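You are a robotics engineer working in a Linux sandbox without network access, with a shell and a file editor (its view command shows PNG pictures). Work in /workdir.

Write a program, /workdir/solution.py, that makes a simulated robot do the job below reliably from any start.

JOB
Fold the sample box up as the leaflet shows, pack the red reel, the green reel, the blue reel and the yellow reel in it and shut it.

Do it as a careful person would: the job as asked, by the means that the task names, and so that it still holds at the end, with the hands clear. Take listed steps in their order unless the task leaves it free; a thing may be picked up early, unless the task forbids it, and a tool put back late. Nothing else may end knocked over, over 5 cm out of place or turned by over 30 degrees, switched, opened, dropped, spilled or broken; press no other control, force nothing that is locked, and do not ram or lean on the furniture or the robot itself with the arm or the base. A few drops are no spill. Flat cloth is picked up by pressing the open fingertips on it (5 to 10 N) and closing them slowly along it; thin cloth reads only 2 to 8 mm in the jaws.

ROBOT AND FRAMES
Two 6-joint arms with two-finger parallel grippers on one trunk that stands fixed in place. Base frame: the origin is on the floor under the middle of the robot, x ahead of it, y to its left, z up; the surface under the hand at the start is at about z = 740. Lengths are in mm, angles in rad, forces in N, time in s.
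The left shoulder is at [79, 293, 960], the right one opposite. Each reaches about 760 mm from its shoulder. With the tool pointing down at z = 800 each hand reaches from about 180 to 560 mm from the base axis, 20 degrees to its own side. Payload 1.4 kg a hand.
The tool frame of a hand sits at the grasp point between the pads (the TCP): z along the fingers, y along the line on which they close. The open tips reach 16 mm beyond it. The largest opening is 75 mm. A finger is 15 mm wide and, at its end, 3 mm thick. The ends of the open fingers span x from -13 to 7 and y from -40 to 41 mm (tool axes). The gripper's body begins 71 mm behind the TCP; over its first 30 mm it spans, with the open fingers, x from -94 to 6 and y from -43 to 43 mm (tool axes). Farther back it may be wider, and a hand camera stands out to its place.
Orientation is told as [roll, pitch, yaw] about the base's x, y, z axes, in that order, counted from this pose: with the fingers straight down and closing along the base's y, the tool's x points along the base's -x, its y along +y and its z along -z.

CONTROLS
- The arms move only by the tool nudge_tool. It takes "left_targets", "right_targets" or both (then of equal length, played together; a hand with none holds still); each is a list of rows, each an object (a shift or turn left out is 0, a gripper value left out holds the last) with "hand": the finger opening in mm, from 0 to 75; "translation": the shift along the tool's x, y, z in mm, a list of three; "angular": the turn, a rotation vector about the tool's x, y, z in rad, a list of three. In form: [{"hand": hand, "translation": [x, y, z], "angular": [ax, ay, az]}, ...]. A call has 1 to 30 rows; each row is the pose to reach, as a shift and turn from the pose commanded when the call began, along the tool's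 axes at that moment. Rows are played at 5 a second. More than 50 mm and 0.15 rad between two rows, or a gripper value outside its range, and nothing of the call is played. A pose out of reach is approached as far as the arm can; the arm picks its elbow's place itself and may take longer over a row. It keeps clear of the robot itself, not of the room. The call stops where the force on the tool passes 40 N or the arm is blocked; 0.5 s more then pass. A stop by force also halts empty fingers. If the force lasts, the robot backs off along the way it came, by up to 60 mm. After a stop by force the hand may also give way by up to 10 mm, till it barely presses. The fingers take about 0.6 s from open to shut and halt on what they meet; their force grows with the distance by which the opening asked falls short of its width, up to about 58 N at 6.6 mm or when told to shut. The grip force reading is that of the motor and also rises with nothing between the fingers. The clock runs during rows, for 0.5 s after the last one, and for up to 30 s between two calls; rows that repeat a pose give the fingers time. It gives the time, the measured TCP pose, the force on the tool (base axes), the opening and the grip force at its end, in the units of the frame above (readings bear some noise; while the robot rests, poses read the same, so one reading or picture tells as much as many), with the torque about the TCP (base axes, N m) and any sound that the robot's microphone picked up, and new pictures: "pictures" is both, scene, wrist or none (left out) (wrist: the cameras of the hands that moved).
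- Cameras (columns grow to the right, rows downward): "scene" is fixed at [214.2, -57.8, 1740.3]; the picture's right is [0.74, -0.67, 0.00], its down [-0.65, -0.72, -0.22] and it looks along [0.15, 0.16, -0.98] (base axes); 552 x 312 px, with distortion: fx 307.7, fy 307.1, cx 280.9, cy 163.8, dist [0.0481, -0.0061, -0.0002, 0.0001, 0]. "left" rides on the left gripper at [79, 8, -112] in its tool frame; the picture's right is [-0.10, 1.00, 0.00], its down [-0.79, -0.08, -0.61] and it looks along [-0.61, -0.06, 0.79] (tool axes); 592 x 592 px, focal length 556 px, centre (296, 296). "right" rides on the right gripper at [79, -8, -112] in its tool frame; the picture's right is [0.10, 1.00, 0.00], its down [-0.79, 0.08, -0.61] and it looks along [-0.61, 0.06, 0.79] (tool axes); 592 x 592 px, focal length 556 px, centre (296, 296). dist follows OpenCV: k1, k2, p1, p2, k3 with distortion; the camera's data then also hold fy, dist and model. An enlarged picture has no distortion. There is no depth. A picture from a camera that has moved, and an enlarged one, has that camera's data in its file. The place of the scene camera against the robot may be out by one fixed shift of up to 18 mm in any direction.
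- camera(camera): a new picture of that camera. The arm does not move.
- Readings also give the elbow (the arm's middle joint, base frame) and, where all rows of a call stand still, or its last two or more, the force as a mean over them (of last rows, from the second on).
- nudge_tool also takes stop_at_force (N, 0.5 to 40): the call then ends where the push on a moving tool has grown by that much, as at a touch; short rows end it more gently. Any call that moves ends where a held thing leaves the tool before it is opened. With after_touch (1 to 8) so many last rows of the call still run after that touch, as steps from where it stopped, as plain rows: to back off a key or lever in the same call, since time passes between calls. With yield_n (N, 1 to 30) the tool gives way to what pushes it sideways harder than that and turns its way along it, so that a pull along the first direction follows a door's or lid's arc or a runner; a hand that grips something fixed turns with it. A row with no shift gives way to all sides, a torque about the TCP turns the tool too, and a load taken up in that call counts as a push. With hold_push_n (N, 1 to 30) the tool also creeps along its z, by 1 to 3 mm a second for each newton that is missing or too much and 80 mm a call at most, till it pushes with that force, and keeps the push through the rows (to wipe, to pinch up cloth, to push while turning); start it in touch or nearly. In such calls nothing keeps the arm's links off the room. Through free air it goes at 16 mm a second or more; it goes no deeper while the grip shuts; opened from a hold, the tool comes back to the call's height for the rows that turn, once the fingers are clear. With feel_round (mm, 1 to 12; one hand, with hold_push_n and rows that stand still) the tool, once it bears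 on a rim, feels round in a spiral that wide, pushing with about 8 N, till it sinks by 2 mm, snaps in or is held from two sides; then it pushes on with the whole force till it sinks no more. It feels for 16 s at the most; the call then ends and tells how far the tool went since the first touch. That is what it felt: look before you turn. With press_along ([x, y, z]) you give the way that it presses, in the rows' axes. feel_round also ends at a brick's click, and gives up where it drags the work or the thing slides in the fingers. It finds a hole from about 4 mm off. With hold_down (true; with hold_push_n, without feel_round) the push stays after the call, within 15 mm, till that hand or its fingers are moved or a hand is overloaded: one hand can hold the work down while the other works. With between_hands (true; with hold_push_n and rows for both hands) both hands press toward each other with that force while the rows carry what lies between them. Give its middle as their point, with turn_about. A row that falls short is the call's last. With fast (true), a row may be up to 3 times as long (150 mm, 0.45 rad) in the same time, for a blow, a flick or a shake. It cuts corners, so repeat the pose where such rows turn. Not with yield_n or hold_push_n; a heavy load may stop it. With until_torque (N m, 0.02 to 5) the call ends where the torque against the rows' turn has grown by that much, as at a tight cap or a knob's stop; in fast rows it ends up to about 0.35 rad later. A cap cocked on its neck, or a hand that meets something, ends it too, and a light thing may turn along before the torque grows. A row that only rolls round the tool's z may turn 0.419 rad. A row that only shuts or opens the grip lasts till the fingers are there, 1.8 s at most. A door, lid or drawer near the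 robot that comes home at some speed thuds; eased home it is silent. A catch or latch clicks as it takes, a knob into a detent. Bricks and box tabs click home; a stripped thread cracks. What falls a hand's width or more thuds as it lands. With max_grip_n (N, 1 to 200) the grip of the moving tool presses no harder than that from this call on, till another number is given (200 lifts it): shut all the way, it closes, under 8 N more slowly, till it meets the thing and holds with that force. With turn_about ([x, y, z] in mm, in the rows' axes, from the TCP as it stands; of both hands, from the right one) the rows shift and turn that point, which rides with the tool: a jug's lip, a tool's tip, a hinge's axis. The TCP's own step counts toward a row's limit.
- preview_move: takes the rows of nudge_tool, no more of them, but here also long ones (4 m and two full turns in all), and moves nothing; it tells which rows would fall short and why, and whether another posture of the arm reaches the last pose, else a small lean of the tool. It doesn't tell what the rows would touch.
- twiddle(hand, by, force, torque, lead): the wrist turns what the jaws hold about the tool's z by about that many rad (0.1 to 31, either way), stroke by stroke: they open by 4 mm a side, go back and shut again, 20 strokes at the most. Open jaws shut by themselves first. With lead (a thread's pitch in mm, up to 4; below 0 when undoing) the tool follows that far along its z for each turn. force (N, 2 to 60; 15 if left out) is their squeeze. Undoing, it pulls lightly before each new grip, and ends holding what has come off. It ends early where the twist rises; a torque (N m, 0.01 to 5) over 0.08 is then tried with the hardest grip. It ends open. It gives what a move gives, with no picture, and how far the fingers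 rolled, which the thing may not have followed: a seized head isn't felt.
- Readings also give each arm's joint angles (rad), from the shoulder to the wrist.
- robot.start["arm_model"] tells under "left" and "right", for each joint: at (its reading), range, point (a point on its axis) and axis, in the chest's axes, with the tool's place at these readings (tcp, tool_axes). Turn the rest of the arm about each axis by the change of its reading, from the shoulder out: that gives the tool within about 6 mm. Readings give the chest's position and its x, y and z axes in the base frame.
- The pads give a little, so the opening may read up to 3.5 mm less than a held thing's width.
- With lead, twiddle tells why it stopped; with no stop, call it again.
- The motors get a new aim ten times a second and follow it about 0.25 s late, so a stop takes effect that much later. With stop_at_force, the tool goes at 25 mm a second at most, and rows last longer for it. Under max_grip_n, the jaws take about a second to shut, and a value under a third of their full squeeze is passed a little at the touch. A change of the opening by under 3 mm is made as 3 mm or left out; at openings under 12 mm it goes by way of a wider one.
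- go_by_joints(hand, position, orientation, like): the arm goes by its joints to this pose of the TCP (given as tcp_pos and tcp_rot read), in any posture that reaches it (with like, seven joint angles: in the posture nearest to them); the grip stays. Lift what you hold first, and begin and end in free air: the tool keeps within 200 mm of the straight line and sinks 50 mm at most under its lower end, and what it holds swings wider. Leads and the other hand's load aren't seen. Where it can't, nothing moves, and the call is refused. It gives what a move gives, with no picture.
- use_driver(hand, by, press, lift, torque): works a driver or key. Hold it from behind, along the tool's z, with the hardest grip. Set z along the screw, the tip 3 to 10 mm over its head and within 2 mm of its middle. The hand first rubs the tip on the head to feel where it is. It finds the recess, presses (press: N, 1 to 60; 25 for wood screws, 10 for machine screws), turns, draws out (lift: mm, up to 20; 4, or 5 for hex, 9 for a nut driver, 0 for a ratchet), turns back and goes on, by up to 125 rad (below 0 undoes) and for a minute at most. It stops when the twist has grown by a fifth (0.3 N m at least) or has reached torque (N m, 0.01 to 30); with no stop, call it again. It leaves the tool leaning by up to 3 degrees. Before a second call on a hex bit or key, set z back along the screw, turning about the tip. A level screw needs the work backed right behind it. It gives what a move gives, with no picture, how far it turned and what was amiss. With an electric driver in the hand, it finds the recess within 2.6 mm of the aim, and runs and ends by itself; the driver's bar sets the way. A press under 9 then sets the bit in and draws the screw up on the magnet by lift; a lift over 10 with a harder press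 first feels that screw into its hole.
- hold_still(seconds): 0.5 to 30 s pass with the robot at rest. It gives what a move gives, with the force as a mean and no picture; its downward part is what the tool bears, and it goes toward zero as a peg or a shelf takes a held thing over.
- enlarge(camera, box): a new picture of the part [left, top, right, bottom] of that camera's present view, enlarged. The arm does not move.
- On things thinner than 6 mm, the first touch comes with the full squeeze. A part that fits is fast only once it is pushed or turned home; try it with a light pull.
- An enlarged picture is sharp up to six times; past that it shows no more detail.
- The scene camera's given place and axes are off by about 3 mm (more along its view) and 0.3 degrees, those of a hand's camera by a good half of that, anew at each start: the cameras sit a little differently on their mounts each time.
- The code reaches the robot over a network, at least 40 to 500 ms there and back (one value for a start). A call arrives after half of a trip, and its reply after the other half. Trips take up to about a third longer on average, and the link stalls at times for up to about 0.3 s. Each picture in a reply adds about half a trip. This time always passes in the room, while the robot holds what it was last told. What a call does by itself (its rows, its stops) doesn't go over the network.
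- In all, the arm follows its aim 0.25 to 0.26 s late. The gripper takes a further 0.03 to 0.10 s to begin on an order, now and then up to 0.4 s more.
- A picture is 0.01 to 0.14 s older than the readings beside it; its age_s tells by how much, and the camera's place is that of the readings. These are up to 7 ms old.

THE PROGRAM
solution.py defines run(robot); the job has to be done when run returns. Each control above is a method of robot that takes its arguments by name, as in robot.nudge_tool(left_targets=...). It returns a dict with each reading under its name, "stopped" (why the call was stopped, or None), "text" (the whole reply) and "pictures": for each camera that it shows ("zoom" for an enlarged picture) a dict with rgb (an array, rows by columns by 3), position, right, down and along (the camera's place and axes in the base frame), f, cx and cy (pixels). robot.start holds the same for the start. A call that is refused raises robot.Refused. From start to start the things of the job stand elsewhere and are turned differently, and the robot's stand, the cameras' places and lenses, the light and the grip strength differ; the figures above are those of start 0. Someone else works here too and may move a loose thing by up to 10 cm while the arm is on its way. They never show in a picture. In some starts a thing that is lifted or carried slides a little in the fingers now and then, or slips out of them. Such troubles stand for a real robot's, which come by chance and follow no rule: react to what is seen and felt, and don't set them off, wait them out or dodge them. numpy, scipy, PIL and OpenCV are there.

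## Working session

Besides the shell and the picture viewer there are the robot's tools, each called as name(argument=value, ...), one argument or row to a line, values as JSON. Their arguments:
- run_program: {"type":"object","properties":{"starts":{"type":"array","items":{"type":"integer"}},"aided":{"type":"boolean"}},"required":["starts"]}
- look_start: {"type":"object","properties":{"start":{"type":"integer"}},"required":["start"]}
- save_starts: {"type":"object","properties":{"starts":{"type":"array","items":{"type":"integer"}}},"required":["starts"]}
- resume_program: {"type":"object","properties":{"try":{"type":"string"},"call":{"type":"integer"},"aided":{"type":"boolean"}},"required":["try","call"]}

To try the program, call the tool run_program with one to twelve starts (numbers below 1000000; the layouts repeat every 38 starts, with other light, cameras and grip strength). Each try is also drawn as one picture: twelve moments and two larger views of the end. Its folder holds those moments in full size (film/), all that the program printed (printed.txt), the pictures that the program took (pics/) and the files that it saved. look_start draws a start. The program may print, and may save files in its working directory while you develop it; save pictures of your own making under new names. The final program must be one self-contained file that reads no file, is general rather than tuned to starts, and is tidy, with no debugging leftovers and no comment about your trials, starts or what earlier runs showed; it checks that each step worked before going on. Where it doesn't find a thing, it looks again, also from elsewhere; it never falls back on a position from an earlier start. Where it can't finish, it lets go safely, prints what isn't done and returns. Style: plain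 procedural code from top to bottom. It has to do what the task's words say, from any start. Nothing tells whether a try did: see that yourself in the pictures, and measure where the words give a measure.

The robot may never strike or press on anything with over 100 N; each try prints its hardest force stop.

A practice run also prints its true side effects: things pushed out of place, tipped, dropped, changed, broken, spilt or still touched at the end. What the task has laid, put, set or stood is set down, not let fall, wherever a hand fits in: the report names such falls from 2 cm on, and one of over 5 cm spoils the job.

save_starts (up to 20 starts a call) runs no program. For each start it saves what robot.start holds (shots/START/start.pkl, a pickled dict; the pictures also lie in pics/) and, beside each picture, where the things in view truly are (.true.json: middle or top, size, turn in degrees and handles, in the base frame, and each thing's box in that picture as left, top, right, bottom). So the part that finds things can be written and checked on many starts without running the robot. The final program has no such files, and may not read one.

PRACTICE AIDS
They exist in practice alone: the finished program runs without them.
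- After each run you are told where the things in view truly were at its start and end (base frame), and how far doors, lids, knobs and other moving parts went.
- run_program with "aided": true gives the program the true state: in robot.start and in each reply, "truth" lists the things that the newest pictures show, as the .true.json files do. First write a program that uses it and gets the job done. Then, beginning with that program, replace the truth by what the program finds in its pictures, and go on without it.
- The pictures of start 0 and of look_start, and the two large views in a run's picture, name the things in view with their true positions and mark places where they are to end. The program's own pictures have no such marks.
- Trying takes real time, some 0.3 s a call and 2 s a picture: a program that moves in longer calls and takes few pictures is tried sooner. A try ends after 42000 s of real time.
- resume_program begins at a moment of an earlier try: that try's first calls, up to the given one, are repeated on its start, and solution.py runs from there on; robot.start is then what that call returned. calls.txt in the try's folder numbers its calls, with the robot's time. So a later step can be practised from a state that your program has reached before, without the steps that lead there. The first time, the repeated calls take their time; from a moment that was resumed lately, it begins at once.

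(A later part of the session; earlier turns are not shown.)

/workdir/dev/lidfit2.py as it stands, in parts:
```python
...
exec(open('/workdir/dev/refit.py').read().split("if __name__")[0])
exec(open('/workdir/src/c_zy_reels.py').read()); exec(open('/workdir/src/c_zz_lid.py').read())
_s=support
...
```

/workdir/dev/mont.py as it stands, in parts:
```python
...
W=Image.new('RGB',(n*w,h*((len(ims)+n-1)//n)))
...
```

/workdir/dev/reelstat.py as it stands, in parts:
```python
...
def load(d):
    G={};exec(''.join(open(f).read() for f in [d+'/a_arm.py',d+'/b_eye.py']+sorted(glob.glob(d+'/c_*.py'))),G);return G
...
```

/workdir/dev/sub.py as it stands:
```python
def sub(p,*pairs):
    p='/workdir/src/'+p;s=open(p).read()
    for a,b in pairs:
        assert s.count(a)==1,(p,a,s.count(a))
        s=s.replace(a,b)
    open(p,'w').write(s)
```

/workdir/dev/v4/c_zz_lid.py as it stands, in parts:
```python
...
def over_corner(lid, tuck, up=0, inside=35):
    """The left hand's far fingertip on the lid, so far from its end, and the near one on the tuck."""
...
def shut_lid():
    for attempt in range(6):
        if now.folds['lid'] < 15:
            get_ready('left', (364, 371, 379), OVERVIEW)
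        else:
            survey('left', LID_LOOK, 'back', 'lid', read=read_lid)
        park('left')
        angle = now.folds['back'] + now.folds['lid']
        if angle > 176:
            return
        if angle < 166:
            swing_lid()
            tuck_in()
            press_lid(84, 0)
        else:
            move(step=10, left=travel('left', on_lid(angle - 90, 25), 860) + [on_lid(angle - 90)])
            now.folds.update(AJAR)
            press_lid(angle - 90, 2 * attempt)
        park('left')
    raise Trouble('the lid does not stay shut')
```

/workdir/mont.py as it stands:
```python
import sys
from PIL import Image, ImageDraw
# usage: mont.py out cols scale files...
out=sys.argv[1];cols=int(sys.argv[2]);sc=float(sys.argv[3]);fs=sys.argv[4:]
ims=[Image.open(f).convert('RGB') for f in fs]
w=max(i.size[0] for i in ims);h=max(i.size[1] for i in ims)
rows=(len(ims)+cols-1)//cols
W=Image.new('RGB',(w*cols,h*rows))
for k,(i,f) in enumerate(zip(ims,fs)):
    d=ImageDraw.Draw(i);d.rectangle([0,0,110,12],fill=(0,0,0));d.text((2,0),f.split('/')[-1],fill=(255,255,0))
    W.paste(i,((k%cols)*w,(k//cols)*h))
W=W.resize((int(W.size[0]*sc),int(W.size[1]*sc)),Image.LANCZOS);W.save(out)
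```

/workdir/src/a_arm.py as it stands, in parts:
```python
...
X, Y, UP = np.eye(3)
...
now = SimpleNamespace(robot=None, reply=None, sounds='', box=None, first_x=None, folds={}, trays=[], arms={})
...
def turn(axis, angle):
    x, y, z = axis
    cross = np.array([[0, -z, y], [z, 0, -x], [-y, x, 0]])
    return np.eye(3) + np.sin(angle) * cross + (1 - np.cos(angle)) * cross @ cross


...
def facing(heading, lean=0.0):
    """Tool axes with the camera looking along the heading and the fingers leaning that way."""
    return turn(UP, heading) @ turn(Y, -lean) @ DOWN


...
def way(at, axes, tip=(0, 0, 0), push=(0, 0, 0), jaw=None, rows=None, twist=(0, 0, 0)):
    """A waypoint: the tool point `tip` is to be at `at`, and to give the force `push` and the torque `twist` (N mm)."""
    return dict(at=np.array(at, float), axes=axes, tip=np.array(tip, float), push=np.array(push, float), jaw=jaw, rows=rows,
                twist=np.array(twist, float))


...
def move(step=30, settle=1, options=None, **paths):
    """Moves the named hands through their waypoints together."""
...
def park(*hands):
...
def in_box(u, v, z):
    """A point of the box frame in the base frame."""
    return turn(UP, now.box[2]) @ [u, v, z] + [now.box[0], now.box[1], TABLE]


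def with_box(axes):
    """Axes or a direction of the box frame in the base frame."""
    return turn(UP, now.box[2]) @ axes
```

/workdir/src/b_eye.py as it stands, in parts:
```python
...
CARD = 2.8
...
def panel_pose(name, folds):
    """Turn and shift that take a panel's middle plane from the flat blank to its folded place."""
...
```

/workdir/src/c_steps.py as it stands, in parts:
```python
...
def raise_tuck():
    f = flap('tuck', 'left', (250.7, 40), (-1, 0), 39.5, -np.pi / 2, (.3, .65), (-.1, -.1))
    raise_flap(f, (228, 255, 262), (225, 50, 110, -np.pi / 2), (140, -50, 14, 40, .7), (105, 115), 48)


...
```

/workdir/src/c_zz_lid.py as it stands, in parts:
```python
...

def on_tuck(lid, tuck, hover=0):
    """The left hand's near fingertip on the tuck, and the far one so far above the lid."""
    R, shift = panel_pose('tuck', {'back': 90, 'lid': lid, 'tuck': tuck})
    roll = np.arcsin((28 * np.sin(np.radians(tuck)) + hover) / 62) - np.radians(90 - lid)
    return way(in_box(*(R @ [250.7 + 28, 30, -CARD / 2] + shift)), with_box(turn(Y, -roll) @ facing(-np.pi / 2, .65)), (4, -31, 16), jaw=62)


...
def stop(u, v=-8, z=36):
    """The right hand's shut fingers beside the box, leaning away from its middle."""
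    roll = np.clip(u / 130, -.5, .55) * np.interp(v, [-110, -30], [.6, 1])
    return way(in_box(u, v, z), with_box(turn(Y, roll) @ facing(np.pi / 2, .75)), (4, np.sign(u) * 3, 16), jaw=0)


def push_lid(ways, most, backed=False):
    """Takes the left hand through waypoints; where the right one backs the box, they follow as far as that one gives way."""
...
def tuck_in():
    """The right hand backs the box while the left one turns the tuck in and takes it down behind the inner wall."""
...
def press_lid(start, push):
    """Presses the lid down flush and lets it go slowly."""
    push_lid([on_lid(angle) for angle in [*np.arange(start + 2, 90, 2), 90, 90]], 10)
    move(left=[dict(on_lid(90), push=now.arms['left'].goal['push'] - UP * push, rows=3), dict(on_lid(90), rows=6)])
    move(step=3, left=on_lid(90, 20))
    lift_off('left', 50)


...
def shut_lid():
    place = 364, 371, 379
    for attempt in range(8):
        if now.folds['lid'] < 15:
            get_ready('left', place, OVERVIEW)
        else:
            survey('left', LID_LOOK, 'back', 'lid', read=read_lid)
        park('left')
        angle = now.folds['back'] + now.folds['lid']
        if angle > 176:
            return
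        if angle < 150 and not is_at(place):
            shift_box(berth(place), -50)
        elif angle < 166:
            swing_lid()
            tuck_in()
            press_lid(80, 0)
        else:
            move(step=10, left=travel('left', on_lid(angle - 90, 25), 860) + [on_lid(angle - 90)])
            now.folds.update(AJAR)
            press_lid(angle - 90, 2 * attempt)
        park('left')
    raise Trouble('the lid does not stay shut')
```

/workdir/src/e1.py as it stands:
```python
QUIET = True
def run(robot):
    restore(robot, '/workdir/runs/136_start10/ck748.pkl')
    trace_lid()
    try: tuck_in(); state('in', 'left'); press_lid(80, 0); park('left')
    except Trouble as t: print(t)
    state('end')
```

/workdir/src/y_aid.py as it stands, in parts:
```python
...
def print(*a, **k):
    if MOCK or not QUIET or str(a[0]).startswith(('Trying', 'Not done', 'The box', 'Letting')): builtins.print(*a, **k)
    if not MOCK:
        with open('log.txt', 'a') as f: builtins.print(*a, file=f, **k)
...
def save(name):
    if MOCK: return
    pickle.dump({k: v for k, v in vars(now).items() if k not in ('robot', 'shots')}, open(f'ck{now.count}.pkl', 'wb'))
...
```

```bash
cd /workdir; f=runs/123_start16/solution.py; a=$(grep -n "^def over_corner" $f | cut -d: -f1); b=$(grep -n "^def read_lid" $f | cut -d: -f1); sed -n "${a},${b}p" $f | grep -v '^$'; grep -h -A14 -m1 "^2 \[" runs/12[0-9]_start12/log.txt runs/130_start12/log.txt | cut -c1-170 | head -40
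```

```text
def over_corner(lid, tuck, up=0, inside=35):
    """The left hand's far fingertip on the lid, so far from its end, and the near one on the tuck."""
    folds = {'back': 90, 'lid': lid, 'tuck': tuck}
    far, near = (R @ [250.7 + along, 34, -CARD / 2] + shift
                 for along, (R, shift) in ((-inside, panel_pose('lid', folds)), (25, panel_pose('tuck', folds))))
    du, _, dz = far - near - UP * up
    jaw = np.hypot(du, dz)
    return way(in_box(*near) + UP * up, with_box(turn(Y, -np.arctan2(dz, du)) @ facing(-np.pi / 2, .7)), (4, -jaw / 2, 16), jaw=jaw)
def on_lid(lid, up=0):
    """The left hand's far fingertip on the lid, with the near one clear of the front wall."""
    R, shift = panel_pose('lid', {'back': 90, 'lid': lid})
    axes = with_box(turn(Y, .12) @ facing(-np.pi / 2, .65))
    return way(in_box(*(R @ [250.7 - 35, 34, -CARD / 2] + shift + UP * up)), axes, (4, 33, 16), jaw=66)
def stop(u, v=-8, z=36):
    """The right hand's shut fingers beside the box, leaning away from its middle."""
    roll = np.clip(u / 150, -.5, .42) * np.interp(v, [-110, -30], [.6, 1])
    return way(in_box(u, v, z), with_box(turn(Y, roll) @ facing(np.pi / 2, .75)), (4, np.sign(u) * 3, 16), jaw=0)
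def push_lid(ways, most, backed=False):
    """Takes the left hand through waypoints; where the right one backs the box, they follow as far as that one gives way."""
    for w in ways:
        for _ in range(3):
            paths = dict(left=dict(w, push=needed_push('left', most)))
            if backed:
                paths['right'] = dict(stop(73), push=needed_push('right', most))
                paths['left']['at'] = w['at'] - with_box(X) * np.clip(lag('right') @ with_box(X), -8, 0)
            move(**paths)
            if np.linalg.norm(lag('left')) < 4:
                break
        if np.linalg.norm(lag('left')) > 24:
            raise Trouble('the lid has caught on something')
def swing_lid():
    """The left hand brings the lid over, while the right one keeps the box from sliding."""
    back, lid = now.folds['back'], now.folds['lid']
    path = [behind_lid(min(90, angle - lid), max(lid, angle - 90)) for angle in np.arange(back + lid + 3, 155, 3)]
    early = max(0, len(path) - 8)
    grip('right', now.arms['right'].goal, 15)
    if early:
        move(step=12, right=travel('right', stop(-83, z=70), 850) + [stop(-83), stop(-75)])
    move(step=15, left=travel('left', behind_lid(back, lid, 14, 40), 930) + [behind_lid(back, lid, 14), behind_lid(back, lid)])
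    now.folds.update(AJAR)
    push_lid(path[:early], 4)
    move(right=[stop(-80, -12), stop(-83, -60, 45), stop(-80, -110, 70)] if early else travel('right', stop(0, -130, 90), 850))
    push_lid(path[early:], 4)
def tuck_in():
    """The right hand backs the box while the left one turns the tuck in and takes it down behind the inner wall."""
    move(step=20, right=[stop(90, -110, 70), stop(90, z=45)])
    move(step=5, right=[stop(81), stop(73)])
    rest = min(now.folds['tuck'], 70)
    push_lid([over_corner(66, rest, 7, inside) for inside in (22, 27, 31, 35)], 4)
    push_lid([over_corner(66, angle) for angle in np.linspace(rest, 108, 8)], 12, True)
    push_lid([over_corner(angle, 108) for angle in (68, 70, 72, 74, 76, 78)], 12, True)
    push = UP * min(-3, now.arms['left'].goal['push'][2] - 1)
    move(left=[dict(w, push=push, rows=4) for w in (over_corner(78, 90, 5), over_corner(80, 72, 10), on_lid(84))],
         right=dict(stop(73), rows=4))
    move(right=[stop(88), stop(90, -110, 70)])
    park('right')
def press_lid(start, push):
    """Presses the lid down flush and lets it go slowly."""
    push_lid([on_lid(angle) for angle in [*np.arange(start + 2, 90, 2), 90, 90]], 10)
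    move(left=[dict(on_lid(90), push=now.arms['left'].goal['push'] - UP * push, rows=3), dict(on_lid(90), rows=6)])
    move(step=3, left=on_lid(90, 20))
    lift_off('left', 50)
def read_lid(views, creases):
```

```bash
cd /workdir; python3 - <<'E'
import sys; sys.path.insert(0,'dev')
from sub import sub
p='src/c_zz_lid.py'; s=open(p).read()
a=s.index('def on_tuck'); b=s.index('def stop(')
s=s[:a]+'''def over_corner(lid, tuck, up=0, inside=35):
    """The left hand's far fingertip on the lid, so far inside its end, and the near one on the tuck."""
    folds = {'back': 90, 'lid': lid, 'tuck': tuck}
    far, near = (R @ [250.7 + along, 18, -CARD / 2] + shift
                 for along, (R, shift) in ((-inside, panel_pose('lid', folds)), (28, panel_pose('tuck', folds))))
    du, _, dz = far - near - UP * up
    jaw = np.hypot(du, dz)
    return way(in_box(*near) + UP * up, with_box(turn(Y, -np.arctan2(dz, du)) @ facing(-np.pi / 2, .7)), (4, -jaw / 2, 16), jaw=jaw)


def on_lid(lid, up=0):
    """The left hand's far fingertip on the lid, with the near one clear of the front wall."""
    R, shift = panel_pose('lid', {'back': 90, 'lid': lid})
    axes = with_box(turn(Y, .12) @ facing(-np.pi / 2, .65))
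    return way(in_box(*(R @ [250.7 - 35, 18, -CARD / 2] + shift + UP * up)), axes, (4, 33, 16), jaw=66)


'''+s[b:]
s=s.replace("dict(stop(73), push","dict(stop(73, 10), push")
a=s.index('def tuck_in'); b=s.index('def press_lid')
s=s[:a]+'''def tuck_in():
    """The right hand backs the box while the left one turns the tuck in and takes it down behind the inner wall."""
    move(step=20, right=[stop(90, -110, 70), stop(90, 10, 45)])
    move(step=5, right=[stop(81, 10), stop(73, 10)])
    rest = min(now.folds['tuck'], 70)
    push_lid([over_corner(66, rest, 8, inside) for inside in (22, 27, 31, 35)], 4)
    push_lid([over_corner(66, angle) for angle in np.linspace(rest, 108, 7)], 12, True)
    push_lid([over_corner(angle, 108) for angle in range(68, 79, 2)], 12, True)
    push = UP * min(-3, now.arms['left'].goal['push'][2] - 1)
    move(left=[dict(w, push=push, rows=4) for w in (over_corner(78, 90, 5), over_corner(80, 72, 10), on_lid(84))],
         right=dict(stop(73, 10), rows=4))
    move(right=[stop(88, 10), stop(90, -110, 70)])
    park('right')


'''+s[b:]
s=s.replace("press_lid(80, 0)","press_lid(84, 0)")
open(p,'w').write(s)
sub('c_steps.py',("(105, 115), 48)","(124, 132), 60)"))
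E
sed -i 's/press_lid(80, 0)/press_lid(84, 0)/' src/e1.py; GAP=25 ./b.sh e1 10 20
```

```text
   ARMS 4 24 [[327.0, 33.0, 856.0], [458.0, 12.0, 801.0]] ([(3, -84, 65, -62), (3, -84, 65, -62)], [414.0, 18.0, 941.0])
   ARMS 5 20 [[330.0, 33.0, 856.0], [458.0, 12.0, 801.0]] ([(3, -84, 65, -62), (3, -84, 65, -62)], [418.0, 18.0, 939.0])
mock ok 30 calls
```

resume_program(
  try="136_start10",
  call=748,
  aided=true,
)

```text
start 10: the program ran to its end; ended at 1930 s after 66 calls; force stops 0; side effects: none; picture: runs/138_start10/film.png
truly, at the start (base frame, mm): sample box middle [304.0, -37.0, 741.0], turned -108.0 degrees; reel middle [270.0, 273.0, 754.0], turned 176.0 degrees; sample box inside top [306.0, -37.0, 743.0], turned -108.0 degrees; reel middle [263.0, 183.0, 754.0], turned 176.0 degrees; reel middle [388.0, -281.0, 754.0], turned -134.0 degrees; reel middle [453.0, -343.0, 754.0], turned -134.0 degrees; sample box left side middle [337.0, 64.0, 741.0], turned to -0.0 degrees (shut 90.0, open 0.0); sample box left front ear middle [244.0, 94.0, 741.0], turned to -0.0 degrees (shut 90.0, open 0.0); sample box left back ear middle [427.0, 34.0, 741.0], turned to 0.0 degrees (shut 90.0, open 0.0); first sample tray middle [266.0, 228.0, 746.0], turned 176.0 degrees; sample box front wall middle [213.0, -7.0, 741.0], turned to -0.0 degrees (shut 90.0, open 0.0); sample box wall top middle [187.0, 1.0, 741.0], turned to -0.0 degrees (shut 90.0, open 0.0); sample box back wall middle [395.0, -67.0, 741.0], turned to -0.0 degrees (shut 90.0, open 0.0); sample box right side middle [271.0, -137.0, 741.0], turned to -0.0 degrees (shut 90.0, open 0.0); sample box right back ear middle [362.0, -167.0, 741.0], turned to 0.0 degrees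 (shut 90.0, open 0.0); sample box inner wall middle [161.0, 10.0, 741.0], turned to 0.0 degrees (shut 90.0, open 0.0)
truly, at the end (base frame, mm): sample box middle [348.0, 9.0, 741.0], turned -91.0 degrees; reel middle [388.0, 42.0, 753.0], turned -108.0 degrees; sample box inside top [349.0, 9.0, 743.0], turned -91.0 degrees; reel middle [334.0, 42.0, 753.0], turned -118.0 degrees; reel middle [387.0, -25.0, 753.0], turned -138.0 degrees; reel middle [333.0, -25.0, 753.0], turned -128.0 degrees; first sample tray middle [266.0, 228.0, 746.0], turned 176.0 degrees; second sample tray middle [421.0, -312.0, 746.0], turned -134.0 degrees; sample box left side middle [349.0, 91.0, 766.0], turned to 89.9 degrees (shut 90.0, open 0.0); sample box left lid wing middle [417.0, 86.0, 842.0], turned to 90.6 degrees (shut 90.0, open 0.0); sample box right lid wing middle [416.0, -68.0, 842.0], turned to 91.5 degrees (shut 90.0, open 0.0); sample box right side middle [347.0, -72.0, 766.0], turned to 89.0 degrees (shut 90.0, open 0.0); sample box wall top middle [279.0, 10.0, 790.0], turned to 87.1 degrees (shut 90.0, open 0.0); sample box lid flap middle [407.0, 9.0, 922.0], turned to 29.7 degrees (shut 90.0, open 0.0); sample box left back ear middle [417.0, 63.0, 766.0], turned to 89.8 degrees (shut 90.0, open 0.0); sample box front wall middle [276.0, 10.0, 766.0], turned to 89.4 degrees (shut 90.0, open 0.0)
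truly, parts that move: sample box left side turns from 90 (shut) to 0 (open) degrees: -0 at the start, -0 to 89.9 on the way, 89.9 at the end; sample box left front ear turns from 90 (shut) to 0 (open) degrees: -0 at the start, -0 to -0 on the way, -0 at the end; sample box left back ear turns from 90 (shut) to 0 (open) degrees: 0 at the start, 0 to 89.8 on the way, 89.8 at the end; sample box front wall turns from 90 (shut) to 0 (open) degrees: -0 at the start, -0 to 89.4 on the way, 89.4 at the end; sample box wall top turns from 90 (shut) to 0 (open) degrees: -0 at the start, -0 to 87.1 on the way, 87.1 at the end; sample box back wall turns from 90 (shut) to 0 (open) degrees: -0 at the start, -0 to 90.5 on the way, 82.3 at the end; sample box right side turns from 90 (shut) to 0 (open) degrees: -0 at the start, -0 to 89 on the way, 89 at the end; sample box right back ear turns from 90 (shut) to 0 (open) degrees: 0 at the start, 0 to 0 on the way, 0 at the end
```

```bash
cd /workdir; cut -c1-200 runs/138_start10/log.txt; cat src/b_eye.py
```

```text
3 [ 0.  1. -0.] 0.0 [88, 66, 56] #759 l e[-3,1,0] F[-7,0,1] o58.5 g1 r e[-2,-1,-4] F[10,3,-1] o0.8 g0 | 364,3,741 y1 t0 
0 [ 1.  0. -0.] 0.0 [85, 72, 58] #761 l e[-2,2,-1] F[3,0,2] o58.5 g0 r e[-2,-1,-2] F[-11,-4,-1] o0.8 g0 | 364,3,741 y1 t0 
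1 [ 1.  0. -1.] 0.0 [85, 75, 58] #763 l e[-1,1,-1] F[4,-2,0] o55.8 g0 r e[3,2,2] F[10,3,-1] o0.8 g0 | 366,3,741 y1 t0 
2 [ 1. -0. -1.] 0.0 [86, 77, 58] #765 l e[1,0,0] F[3,0,0] o52.6 g0 r e[0,1,0] F[8,2,-2] o0.4 g0 | 371,3,741 y0 t0 
3 [ 1.  0. -0.] 0.0 [86, 79, 56] #767 l e[1,0,0] F[3,-2,-1] o49.5 g0 r e[0,1,0] F[8,2,-1] o0.8 g0 | 371,3,741 y0 t0 
4 [ 1.  0. -0.] 0.0 [86, 80, 55] #769 l e[-2,0,1] F[3,-1,0] o46.8 g0 r e[0,1,0] F[9,3,-1] o0.4 g0 | 371,3,741 y0 t0 
5 [ 1. -0. -1.] 0.0 [86, 82, 55] #772 l e[-3,-1,-1] F[-1,-1,0] o43.7 g0 r e[2,1,4] F[-5,-2,-1] o0.4 g0 | 373,3,741 y0 t0 
6 [ 3. -0. -1.] -1.0 [88, 75, 54] #776 l e[14,-1,7] F[-2,1,2] o39.8 g0 r e[3,1,2] F[5,1,0] o0.4 g0 | 376,4,741 y-2 t0 
0 [-0. -0. -0.] -1.0 [90, 79, 54] #780 l e[1,0,1] F[5,-1,-1] o39.8 g0 r e[-4,-2,0] F[-6,-2,0] o0.8 g0 | 370,4,741 y-2 t0 
1 [-0. -0. -1.] -0.0 [90, 82, 54] #782 l e[-3,-1,-1] F[0,0,3] o39.8 g0 r e[-4,-2,-1] F[0,-1,0] o0.8 g0 | 370,4,741 y-2 t0 
2 [-0. -0. -1.] 0.0 [90, 84, 49] #784 l e[1,-2,1] F[1,1,4] o39.8 g0 r e[2,1,5] F[-7,-2,0] o0.8 g0 | 370,4,741 y-2 t0 
3 [-1.  1. -0.] -0.0 [90, 85, 42] #788 l e[3,-3,3] F[0,-1,2] o39.8 g0 r e[-1,1,0] F[0,0,0] o0.8 g0 | 370,4,741 y-2 t0 
4 [-1.  1. -1.] 0.0 [90, 86, 31] #792 l e[3,-3,4] F[-2,1,6] o39.8 g0 r e[0,0,0] F[-6,-2,0] o0.8 g0 | 370,4,741 y-2 t0 
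5 [-0.  0. -4.] -0.0 [88, 90, 6] #796 l e[6,-3,5] F[1,0,7] o39.4 g0 r e[0,0,0] F[-2,0,0] o0.8 g0 | 370,4,741 y-2 t0 
in #800 l e[-3,9,-10] F[-2,1,3] o66.3 g0 | 348,9,741 y0 t0 back=90 lid=87 tuck=19
3 [ 0. -0.  0.] 0.0 [88, 89, 23] #809 l e[-1,-2,1] F[0,1,3] o66.3 g0 r e[-1,0,-1] F[3,0,1] o74.9 g0 | 348,9,741 y0 t0 
end #814 | 348,9,741 y-1 t0 back=82 lbe=90 lid=53 tuck=30

# ---------------------------------------------------------------- the blank

CARD = 2.8


def both_sides(cuts):
    return cuts + [[(u, -v) for u, v in reversed(cut)] for cut in cuts]


# Panel: its parent, the ends of its crease and its cut edges (card on the left hand).
PANELS = {
    'base': (None, [], both_sides([[(-67, 26.3), (-67, 62.7), (-62.1, 62.7), (-62.1, 26.3), (-67, 26.3)]])),
    'front': ('base', [(-71.6, -81.8), (-71.6, 81.8)], both_sides([[(-76, 81.8), (-119, 81.8)]])),
    'top': ('front', [(-119.7, -78.2), (-119.7, 78.2)], both_sides([[(-120, 78.2), (-126, 78.2)]])),
    'inner': ('top', [(-126.4, -78.2), (-126.4, 78.2)],
              both_sides([[(-127, 78.2), (-170.7, 75.3), (-170.7, 61), (-173.9, 59.5), (-173.9, 28.5), (-170.7, 27), (-170.7, 0)]])),
    'back': ('base', [(71.5, 80.8), (71.5, -80.8)], both_sides([[(119, 80.8), (72, 80.8)]])),
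    'lid': ('back', [(119.6, 76.9), (119.6, -76.9)], both_sides([[(250.7, 76.8), (244, 76.8)]])),
    'tuck': ('lid', [(250.7, 71.5), (250.7, -71.5)], both_sides([[(290.2, 0), (290.2, 60.3), (251, 71.5)]])),
    'left side': ('base', [(-68.2, 81.5), (68.2, 81.5)], [[(67.7, 128.1), (-67.7, 128.1)]]),
    'left front ear': ('left side', [(-68.2, 83.9), (-68.2, 126.4)],
                       [[(-68.5, 126.4), (-107, 126.4), (-127, 116.2), (-127, 83.9), (-68.5, 83.9)]]),
    'left back ear': ('left side', [(68.2, 126.4), (68.2, 84.1)],
                      [[(68.5, 84.1), (122.6, 84.1), (122.6, 117), (103.5, 126.4), (68.5, 126.4)]]),
    'left wing': ('lid', [(125, 76.9), (243.5, 76.9)],
                  [[(243.5, 77.5), (229, 115.8), (168.5, 115.8), (155, 108.5), (139.5, 98), (131, 90), (126.5, 83), (125, 77.5)]]),
}
PANELS.update({name.replace('left', 'right'): (parent.replace('left', 'right'), both_sides([crease])[1], both_sides(cuts)[1:])
               for name, (parent, crease, cuts) in PANELS.items() if 'left' in name})


def panel_pose(name, folds):
    """Turn and shift that take a panel's middle plane from the flat blank to its folded place."""
    parent, crease, _ = PANELS[name]
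    if parent is None:
        return np.eye(3), UP * CARD / 2
    R, shift = panel_pose(parent, folds)
    hinge, end = np.array([(*point, 0) for point in crease])
    fold = turn(np.sign(end - hinge), np.radians(folds.get(name, 0)))
    return R @ fold, shift + R @ (hinge - fold @ hinge)


def lies_flat(name, folds):
    return name is None or abs(folds.get(name, 0)) < 3 and lies_flat(PANELS[name][0], folds)


def hangs_on(name, creases):
    return name is not None and (name in creases or hangs_on(PANELS[name][0], creases))


def panel_shape(name):
    """The convex outline of a panel in the flat blank."""
    creases = [crease for other, (parent, crease, _) in PANELS.items() if name in (other, parent)]
    return cv2.convexHull(np.float32(sum(creases + PANELS[name][2], [])))[:, 0]


def flat_edges(cuts, step=3):
    """Points along edges on the upper face of the flat blank, and the edges' outward normals."""
    points, along = [], []
    for cut in cuts:
        for a, b in zip(cut, cut[1:]):
            a, b = np.array([*a, CARD]), np.array([*b, CARD])
            length = np.linalg.norm(b - a)
            n = max(1, int(length / step))
            points += [a + (b - a) * (i + .5) / n for i in range(n)]
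            along += [(b - a) / length] * n
    return np.array(points), np.cross(along, UP)


def placed(points, box):
    return points @ turn(UP, box[2]).T + [box[0], box[1], TABLE]


# ---------------------------------------------------------------- pictures

REDNESS = np.float32([1, -1.45, .45])                        # of log colours; tells card from wood in any light


def shoot(hand):
    """A hand camera's picture, with what is needed to tell where it was taken from."""
    view = dict(call('camera', camera=hand)['pictures'][hand], hand=hand, q=joints_unflexed(hand), jaw=opening(hand))
    p, R, _ = forward(now.arms[hand], joints_read(hand))
    axes = Rotation.from_matrix(np.column_stack([view['right'], view['down'], view['along']])).as_matrix()
    view['mount'] = R.T @ (view['position'] - p), R.T @ axes
    return view


def camera_pose(view, error=None):
    arm = now.arms[view['hand']]
    error = arm.error if error is None else error
    p, R = true_pose(arm, view['q'] + error[:6], error)
    return p + R @ (view['mount'][0] + error[12:15]), R @ matrix(error[15:18]) @ view['mount'][1]


def project(view, pose, points):
    d = (points - pose[0]) @ pose[1]
    return view['f'] * d[..., :2] / np.maximum(d[..., 2:], 1) + [view['cx'] - .5, view['cy'] - .5]


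def past_fingers(view):
    """The mask of what a hand camera sees past its own gripper."""
    mask, gap = np.ones(np.shape(view['rgb'])[:2], np.uint8), view['jaw'] / 2
    parts = [[(x, s * y, z) for xs, ys, z in (((7, -8), (gap, gap + 3), 16), ((7, -80), (gap, gap + 27), -60)) for x in xs for y in ys]
             for s in (1, -1)] + [[(x, y, z) for x in (7, -94) for y in (-65, 65) for z in (-62, -100)]]
    for part in parts:
        cv2.fillConvexPoly(mask, cv2.convexHull(project(view, view['mount'], np.array(part)).round().astype(np.int32)), 0)
    return cv2.erode(mask, np.ones((9, 9)))


def edge_maps(view, blur):
    """Slopes of brightness and of hue, where the picture shows card or table top, and that mask."""
    rgb = np.asarray(view['rgb']).astype(np.float32)
    bright = np.log(cv2.GaussianBlur(rgb, (0, 0), blur) + 8)[..., 1]
    hue = np.log(cv2.GaussianBlur(rgb, (0, 0), max(blur, 1.5)) + 8) @ REDNESS
    r, g, b = cv2.split(cv2.GaussianBlur(rgb, (0, 0), 1))
    warm = ((r > 1.15 * b) & (g > 25) & (r > .98 * g)).astype(np.uint8)
    warm = cv2.morphologyEx(warm, cv2.MORPH_CLOSE, cv2.getStructuringElement(cv2.MORPH_ELLIPSE, (19, 19)))
    warm = cv2.erode(warm * past_fingers(view), np.ones((7, 7)), borderValue=0).astype(np.float32)
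    slopes = [cv2.Sobel(image, cv2.CV_32F, dx, 1 - dx) * gain / 8 * warm
              for image, gain in ((bright, blur / .03), (hue, max(blur, 1.5) / .012)) for dx in (1, 0)]
    return np.stack(slopes, -1), warm


def pixel_edges(view, pose, points, normals):
    """Edge points in the picture, and their outward normals there."""
    pixels = project(view, pose, points)
    along = project(view, pose, points + np.cross(UP, normals)) - pixels
    across = np.stack([along[:, 1], -along[:, 0]], -1) / (np.linalg.norm(along, axis=1, keepdims=True) + 1e-9)
    return pixels, across * np.sign(((project(view, pose, points + normals) - pixels) * across).sum(1))[:, None]


def edge_score(slopes, across):
    bright = -(slopes[..., 0] * across[..., 0] + slopes[..., 1] * across[..., 1])
    hue = -(slopes[..., 2] * across[..., 0] + slopes[..., 3] * across[..., 1])
    return bright / (1 + np.abs(bright) / 2) + .6 * hue / (1 + np.abs(hue))


def sample(image, pixels):
    return cv2.remap(image, pixels[..., 0].astype(np.float32), pixels[..., 1].astype(np.float32), cv2.INTER_LINEAR)


# ---------------------------------------------------------------- calibration

BOX_SPREAD = np.array([15, 15, .05])
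# Where a left hand's camera studies the blank from: u, v, z, heading, lean and sideways roll.
STUDY = [(-10, 30, 120, 0, 0, 0), (0, 130, 110, -1.5, 0, 0), (120, 110, 80, -1.5, .2, 0), (60, -20, 70, 0, .2, -.55),
         (10, 90, 70, -.3, .1, .45), (20, -30, 110, .7, .1, 0), (30, 120, 100, -2.2, .1, 0)]


def nudged(pose, change):
    return pose[0] + change[:3], pose[1] @ matrix(change[3:])


def coarse_match(view, pose, points, normals, span):
    """The camera pose, turned so that the blank's outline falls best on the picture's edges."""
    slopes, _ = edge_maps(view, 2.5)
    height, width = slopes.shape[:2]
    dx, dy = (grid.reshape(-1, 1) for grid in np.meshgrid(*[np.arange(-span, span + 1, 3)] * 2))
    best = -np.inf, pose
    for roll in np.radians(np.arange(-6, 6.1, 1.5)):
        rolled = nudged(pose, np.array([0, 0, 0, 0, 0, roll]))
        pixels, across = pixel_edges(view, rolled, points[::2], normals[::2])
        x, y = ((pixels - [view['cx'], view['cy']]) / view['f']).T.clip(-1, 1)
        columns = (pixels[:, 0] + dx * (1 + x * x) + dy * x * y + .5).clip(0, width - 1).astype(int)
        rows = (pixels[:, 1] + dy * (1 + y * y) + dx * x * y + .5).clip(0, height - 1).astype(int)
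        scores = edge_score(slopes[rows, columns], across).sum(1)
        k = scores.argmax()
        if scores[k] > best[0]:
            best = scores[k], nudged(rolled, np.array([0, 0, 0, dy[k, 0], -dx[k, 0], 0]) / view['f'])
    return best[1]


def match_outline(view, span):
    """Pairs the flat blank's edge points with edges in the picture; None if too few of them agree."""
    outline, normals = flat_edges(cut for *_, cuts in PANELS.values() for cut in cuts)
    points, normals = placed(outline, now.box), normals @ turn(UP, now.box[2]).T
    start = coarse_match(view, camera_pose(view), points, normals, span)
    change, spread = np.zeros(6), np.array([10, 10, 10, .05, .05, .05])
    maps = {blur: edge_maps(view, blur) for blur in (1, 2)}
    for reach in 14, 10, 7, 5, 3, 2.5:
        slopes, warm = maps[2 if reach > 6 else 1]
        pixels, across = pixel_edges(view, nudged(start, change), points, normals)
        offsets = np.arange(-reach, reach + .01, .5)
        scores = edge_score(sample(slopes, pixels[:, None] + offsets[:, None] * across[:, None]), across[:, None])
        k = (scores * (1 - .3 * (offsets / reach) ** 2)).argmax(1)
        strength, seen = scores.max(1).clip(0, 1), sample(warm, pixels[:, None])[:, 0] > .9
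        use = seen & (strength > .35) & (k > 0) & (k < len(offsets) - 1)
        if use.sum() < 30:
            return None
        match = SimpleNamespace(view=view, points=outline[use], across=across[use], weight=strength[use],
                                pixels=(pixels + offsets[k, None] * across)[use])
        change = least_squares(lambda c: np.r_[misfit(match, nudged(start, c), now.box), c / spread], change,
                               loss='soft_l1' if reach > 6 else 'cauchy', f_scale=reach / 4, x_scale=spread).x
    agree = (np.abs(misfit(match, nudged(start, change), now.box) / match.weight) < 1.5).sum()
    return match if agree > 50 and agree > .6 * seen.sum() else None


def misfit(match, pose, box):
    pixels = project(match.view, pose, placed(match.points, box))
    return ((pixels - match.pixels) * match.across).sum(1) * match.weight


def set_error(arm, error):
    arm.q, arm.error = arm.q + error[:6] - arm.error[:6], error
    arm.goal = way(*true_pose(arm, arm.q), jaw=arm.goal['jaw'])


def fit_errors(matches, box):
    """Fits both arms' errors and the blank's place to all the pictures of the blank; tells by how many pixels each misses."""
    spread = np.r_[ERROR_SPREAD, ERROR_SPREAD, BOX_SPREAD]

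    def residuals(x):
        errors = {'left': x[:18], 'right': x[18:36]}
        return np.concatenate([misfit(m, camera_pose(m.view, errors[m.view['hand']]), box + x[36:]) for m in matches] + [x / spread * 3])

    def loss(z):
        soft = np.arange(len(z)) < len(z) - len(spread)
        root = np.where(soft, np.sqrt(1 + z), 1)
        return np.array([np.where(soft, 2 * (root - 1), z), 1 / root, np.where(soft, -.5 / root ** 3, 0)])

    start = np.r_[now.arms['left'].error, now.arms['right'].error, now.box - box]
    x = least_squares(residuals, start, loss=loss, f_scale=1.5, x_scale=spread, ftol=1e-4).x
    now.box = box + x[36:]
    set_error(now.arms['left'], x[:18])
    set_error(now.arms['right'], x[18:36])
    return [float(np.median(np.abs(misfit(m, camera_pose(m.view), now.box) / m.weight))) for m in matches]


def calibrate(least):
    """Looks at the flat blank from at least so many sides with each hand and fits the arms' errors to that."""
    matches, box = [], now.box
    for hand in HANDS:
        s, own = SIDE[hand], []
        for u, v, z, heading, lean, roll in STUDY:
            ways = (way(in_box(u - back, s * v, z), with_box(turn(X, s * roll) @ facing(s * heading, lean + back / 300)), jaw=75)
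                    for back in (0, 40, 80))
            w = next((w for w in ways if in_reach(hand, w, .07)), None)
            if w:
                move(settle=2, **{hand: travel(hand, w, 800)})
                match = match_outline(shoot(hand), 60 if own else 120)
                if match:
                    own.append(match)
                    misses = fit_errors(matches + own, box)
        park(hand)
        if len(own) < least or max(misses) > 3.5:
            for arm in now.arms.values():
                set_error(arm, np.zeros(18))
            raise Trouble('the pictures of the blank do not agree')
        matches += own


# ---------------------------------------------------------------- finding the box

ANGLES = np.arange(0, 116)


def panels_without(creases):
    """The panels that can be seen and do not hang on the named creases."""
    hidden = ['inner', 'left front ear', 'right front ear'] * ('inner' in now.folds)
    return [name for name in PANELS if not hangs_on(name, [*creases, *hidden]) and not (hidden and name == 'base')]


def in_sight(points, eye, folds):
    """Which points of the box frame no panel hides from the eye."""
    free = points[:, 2] > -1
    for name in PANELS:
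        R, shift = panel_pose(name, folds)
        start, ray = (points - shift) @ R, (eye - points) @ R
        share = -start[:, 2] / np.where(np.abs(ray[:, 2]) < 1e-6, 1e-6, ray[:, 2])
        hit, shape = (start + share[:, None] * ray)[:, None, :2], panel_shape(name)
        side, to = np.roll(shape, -1, 0) - shape, hit - shape
        inside = (side[:, 0] * to[..., 1] - side[:, 1] * to[..., 0] > 0).all(1)
        free &= ~(inside & (share > .02) & (share < 1) & (np.abs(start[:, 2]) > CARD / 2))
    return free


def seen_edges(view, names, folds, creased=()):
    """The panels' cut edges and some creases, as far as a view should show them: points, directions and whether they lie on the table."""
    parts = []
    for name in names:
        (R, shift), flat = panel_pose(name, folds), lies_flat(name, folds)
        points, normals = flat_edges(PANELS[name][2] + [PANELS[name][1]] * (name in creased))
        points[:, 2] = CARD / 2 * flat
        parts.append(np.column_stack([points @ R.T + shift, np.cross(UP, normals) @ R.T, np.full(len(points), flat)]))
    edges = np.concatenate(parts)
    eye = (view['pose'][0] - in_box(0, 0, 0)) @ turn(UP, now.box[2])
    return edges[in_sight(edges[:, :3], eye, folds)]


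def study(hand):
    """A hand camera's picture with its maps of edges, one coarse and one fine."""
    view = shoot(hand)
    view['pose'], view['maps'] = camera_pose(view), []
    slopes, warm = edge_maps(view, 1)
    gx, gy = slopes[..., 0::2], slopes[..., 1::2]
    for blur in 3, 1.2:
        bands = [cv2.GaussianBlur(product.sum(2), (0, 0), blur + 2) for product in (gx * gx, 2 * gx * gy, gy * gy)]
        view['maps'].append((edge_maps(view, blur)[0], np.dstack(bands + [warm])))
    return view


def likeness(view, level, edges, box):
    """For each edge point how well the picture bears it out, from -1 to 1; 0 where it cannot tell."""
    start, end = (project(view, view['pose'], placed(edges[:, :3] + edges[:, 3:6] * k, box)) for k in (0, 1))
    along = end - start
    length = np.linalg.norm(along, axis=1)
    x, y = -along[:, 1] / (length + 1e-9), along[:, 0] / (length + 1e-9)
    slopes, bands = (sample(image, start[:, None])[:, 0] for image in view['maps'][level])
    band = np.sqrt((bands[:, 0] * x * x + bands[:, 1] * x * y + bands[:, 2] * y * y).clip(0))
    score = np.where(edges[:, 6], edge_score(slopes, np.stack([x, y], -1)) / 1.6, band / (band + 1.2))
    return (score.clip(-.2, 1) - .3) * (bands[:, 3] > .9) * (length / 2).clip(0, 1)


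def place_box(view, names, reach=27):
    """Fits the box's place to the edges of the named panels; tells whether they were found."""
    edges, spread = seen_edges(view, names, now.folds), np.array([reach, reach, reach / 150])
    middle = edges[:, :2].mean(0)

    def moved(change):
        heading = now.box[2] + change[2]
        return np.r_[(in_box(*middle, 0) - turn(UP, heading) @ [*middle, 0])[:2] + change[:2], heading]

    def cost(share, level):
        return 2 * share @ share - likeness(view, level, edges, moved(share * spread)).sum()

    grid = np.stack(np.meshgrid(*[np.linspace(-1, 1, 2 * int(reach / n) + 1) for n in (2.2, 2.2, 3.3)]), -1).reshape(-1, 3)
    share = min(grid, key=lambda share: cost(share, 0))
    for level in 0, 1:
        simplex = share + np.r_[np.zeros((1, 3)), np.eye(3) / reach]
        share = minimize(cost, share, (level,), 'Nelder-Mead', options=dict(initial_simplex=simplex, xatol=.005, fatol=.01)).x
    scores = likeness(view, 1, edges, moved(share * spread))
    for telling in np.abs(edges[:, 3]) < .8, np.abs(edges[:, 4]) < .8:
        if (scores[telling] > 0).sum() < max(10, .55 * (scores[telling] != 0).sum()):
            return False
    now.box = view['box'] = moved(share * spread)
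    return True


def support(views, names, angles, creased=(), slack=(0,)):
    """How well the pictures bear out the named panels' edges with some creases at these angles.

    Edges that overlap count once.  In each picture the box may be off its fitted place by any of the shifts in `slack`.
    """
    total = 0
    for view in views:
        edges = seen_edges(view, names, {**now.folds, **angles}, creased) * [1, 1, 1, 1, 1, 1, 0]
        pixels = project(view, view['pose'], placed(edges[:, :3], view['box']))
        crowd = np.exp(-cdist(pixels, pixels, 'sqeuclidean') / 18).sum(1)
        total += max((likeness(view, 1, edges, view['box'] + shift) / crowd).sum() for shift in slack)
    return total


def read_creases(views, creases):
    """Sets the creases to the angles that fit the pictures best; tells whether all of them were found."""
    for i, name in enumerate(creases):
        names = panels_without([crease for crease in creases[i + 1:] if hangs_on(crease, [name])])
        scores = np.array([support(views, names, {name: angle}) for angle in ANGLES])
        best = np.argmax(scores - .03 * np.abs(ANGLES - now.folds.get(name, 0)))
        if scores[best] < np.median(scores) + 3:
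            return False
        now.folds[name] = float(ANGLES[best])
    return True


def card_map(view, xs, ys):
    """The table as the scene camera sees it, x along the rows: by how much each spot is redder than those round it."""
    axes = np.array([view['right'], view['down'], view['along']])
    d = (np.stack(np.meshgrid(xs, ys, TABLE + CARD, indexing='ij'), -1)[:, :, 0] - view['position']) @ axes.T
    flat = d[..., :2] / d[..., 2:]
    square, (k1, k2) = (flat ** 2).sum(2, keepdims=True), view.get('dist', (0, 0))[:2]
    pixels = flat * (1 + k1 * square + k2 * square ** 2) * view['f'] + [view['cx'] - .5, view['cy'] - .5]
    rgb = cv2.GaussianBlur(sample(np.float32(view['rgb']), pixels), (0, 0), 1)
    r, g, b = cv2.split(rgb)
    warm = cv2.erode(np.float32((r > 1.2 * b) & (r > g) & (g > 25) & (r < 250)), np.ones((3, 3)))
    hue = np.log(rgb + 8) @ REDNESS
    around = cv2.GaussianBlur(hue * warm, (0, 0), 12) / (cv2.GaussianBlur(warm, (0, 0), 12) + 1e-6)
    return np.clip((hue - around) / .015, -1, 1) * warm


def silhouette(eye, heading, step, half):
    """The outline of the box on the table, seen from the eye: positive just inside and negative just outside."""
    mask = np.zeros((2 * half + 1, 2 * half + 1), np.float32)
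    for name in PANELS:
        R, shift = panel_pose(name, now.folds)
        rays = (panel_shape(name) @ R[:, :2].T + shift) @ turn(UP, heading).T - eye
        shadow = (eye + rays * (CARD - eye[2]) / rays[:, 2:])[:, 1::-1]
        cv2.fillConvexPoly(mask, np.int32(np.round(shadow / step + half)), 1)
    mask = cv2.morphologyEx(mask, cv2.MORPH_CLOSE, np.ones((3, 3)))
    return mask - cv2.GaussianBlur(mask, (0, 0), 6)


def locate():
    """Finds the box to within a few centimetres with the scene camera."""
    view, step, half = call('camera', camera='scene')['pictures']['scene'], 2.5, 130
    xs, ys = np.arange(180 - half * step, 580 + half * step, step), np.arange(-220 - half * step, 220 + half * step, step)
    card, found = card_map(view, xs, ys), []
    for heading in np.radians(np.arange(-60, 60, 1.5)):
        model = silhouette(view['position'] - [380, 0, TABLE], heading, step, half)
        _, score, _, (column, row) = cv2.minMaxLoc(cv2.matchTemplate(card, model, cv2.TM_CCORR))
        found.append((score, xs[row + half], ys[column + half], heading))
    now.box = np.array(max(found)[1:])


def look_at(hand, point, distance, heading=0, lean=0):
    """Aims a hand's camera at a point, leaning no more than asked unless the arm needs it."""
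    ways = [way(point, facing(heading, lean + more), (-35, 0, distance), jaw=75) for more in np.arange(0, .8, .05)]
    with suppress(OutOfReach):
        move(settle=2, **{hand: travel(hand, next((w for w in ways if in_reach(hand, w, .08)), ways[-1]), 850)})


def survey(hand, look, *creases, read=None):
    """Updates the box's place and the angles of the named creases; a look is a point (u, v), a distance, a heading and a lean."""
    u, v, distance, heading, *lean = look
    views = []
    for swing, farther in (.45, 0), (-.45, 0), (0, 25), (None, 25), (.3, 50), (-.3, 50):
        if swing is None and not views:
            park(hand)
            locate()
        look_at(hand, in_box(u, v, 0), distance + farther, now.box[2] + heading - SIDE[hand] * (swing or 0), *lean)
        view = study(hand)
        if place_box(view, panels_without(creases)):
            views = [earlier for earlier in views if np.linalg.norm((earlier['box'] - now.box) * [1, 1, 100]) < 6] + [view]
            if len(views) > 1 and (read or read_creases)(views, creases):
                now.box = np.mean([view['box'] for view in views], axis=0)
                return views
    raise Trouble('the box is not as it should be')
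```

```bash
cd /workdir; python3 - <<'E'
import pickle,numpy as np
c=pickle.load(open('runs/136_start10/ck748.pkl','rb'));print(c['box'],c['folds']);print([ (t['name'],t.get('centre')) for t in c['truth'] if t['name']=='sample box']); print(c['arms']['left'].error.round(3))
E
grep -n "see #6[89]\|see #7" runs/135_start10/log.txt | head; ls runs/136_start10/pics | grep png | tr '\n' ' '; cat dev/mont.py
```

```text
[ 3.69144194e+02 -8.28676660e-01 -1.25254391e-02] {'left side': 90, 'right side': 90, 'left front ear': 90, 'left back ear': 94.0, 'right front ear': 90, 'right back ear': 94.0, 'front': 90, 'top': 88, 'inner': 92, 'tuck': 54.0, 'left wing': 94.0, 'right wing': 93.0, 'lid': 75, 'back': 87}
[('sample box', [375.0, 3.0, 741.0])]
[ 5.000e-03  1.400e-02 -6.000e-03 -4.000e-03  5.500e-02 -1.050e-01
 -4.177e+00 -3.388e+00 -4.154e+00 -6.000e-03 -6.000e-03 -2.900e-02
 -3.519e+00 -1.600e-01 -2.650e+00 -2.000e-03 -3.000e-03  1.000e-03]
83:  see #683 r 359,2,0 err -6.6,-2.5,-0.9  2
85:  see #688 l 358,0,0 err -8.0,-3.9,-0.7  2
86:  see #699 l 369,-1,-1 err -7.9,-3.8,-0.7  2
760_left.png 816_left.png 819_left.png 821_left.png 825_left.png 827_left.png 831_left.png 835_left.png 840_left.png 845_left.png 846_scene.png import sys,glob
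from PIL import Image
run,cam=sys.argv[1],sys.argv[2]; a,b=(int(x) for x in sys.argv[3:5]); crop=eval(sys.argv[5]) if len(sys.argv)>5 else None; k=float(sys.argv[6]) if len(sys.argv)>6 else 1
fs=sorted(glob.glob(f'runs/{run}/pics/*_{cam}.png'),key=lambda f:int(f.split('/')[-1].split('_')[0]))[a:b]
print([f.split('/')[-1] for f in fs])
ims=[Image.open(f).convert('RGB') for f in fs]
ims=[(m.crop(crop) if crop else m) for m in ims]; ims=[m.resize((int(m.width*k),int(m.height*k)),Image.LANCZOS) for m in ims]
w,h=ims[0].size; n=min(len(ims),max(1,1650//w))
W=Image.new('RGB',(n*w,h*((len(ims)+n-1)//n)))
for i,m in enumerate(ims): W.paste(m,((i%n)*w,(i//n)*h))
W.save('/tmp/m.png')
```

```bash
cd /workdir; python3 dev/mont.py 136_start10 left 1 7 "(0,0,592,592)" .9
```

```text
['816_left.png', '819_left.png', '821_left.png', '825_left.png', '827_left.png', '831_left.png']
```

View /tmp/m.png

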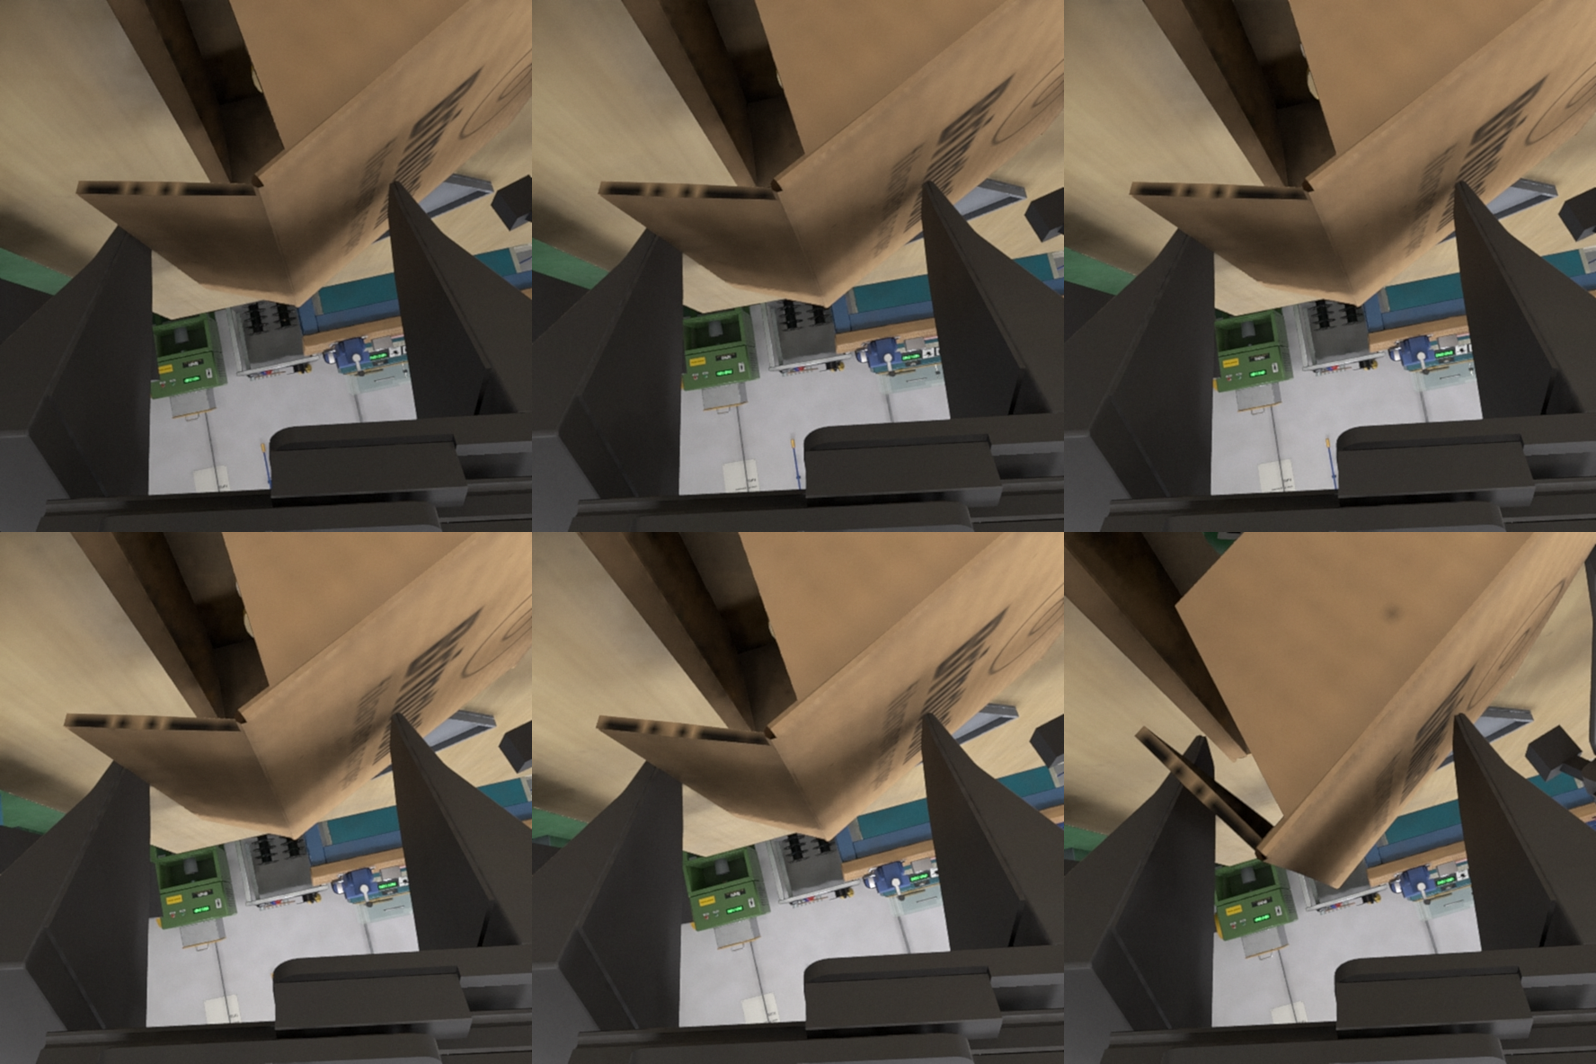

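```bash
cd /workdir; python3 dev/mont.py 137_start10 left 0 4 "(60,60,592,440)" .75; cp /tmp/m.png /tmp/m1.png; python3 dev/mont.py 138_start10 left 0 6 "(60,60,592,440)" 1; python3 -c "
from PIL import Image
a=Image.open('/tmp/m1.png');b=Image.open('/tmp/m.png');W=Image.new('RGB',(max(a.width,b.width),a.height+b.height));W.paste(a,(0,0));W.paste(b,(0,a.height));W.save('/tmp/m.png')"
```

```text
['819_left.png', '821_left.png', '824_left.png', '828_left.png']
['823_left.png', '825_left.png', '827_left.png', '829_left.png', '831_left.png', '833_left.png']
```

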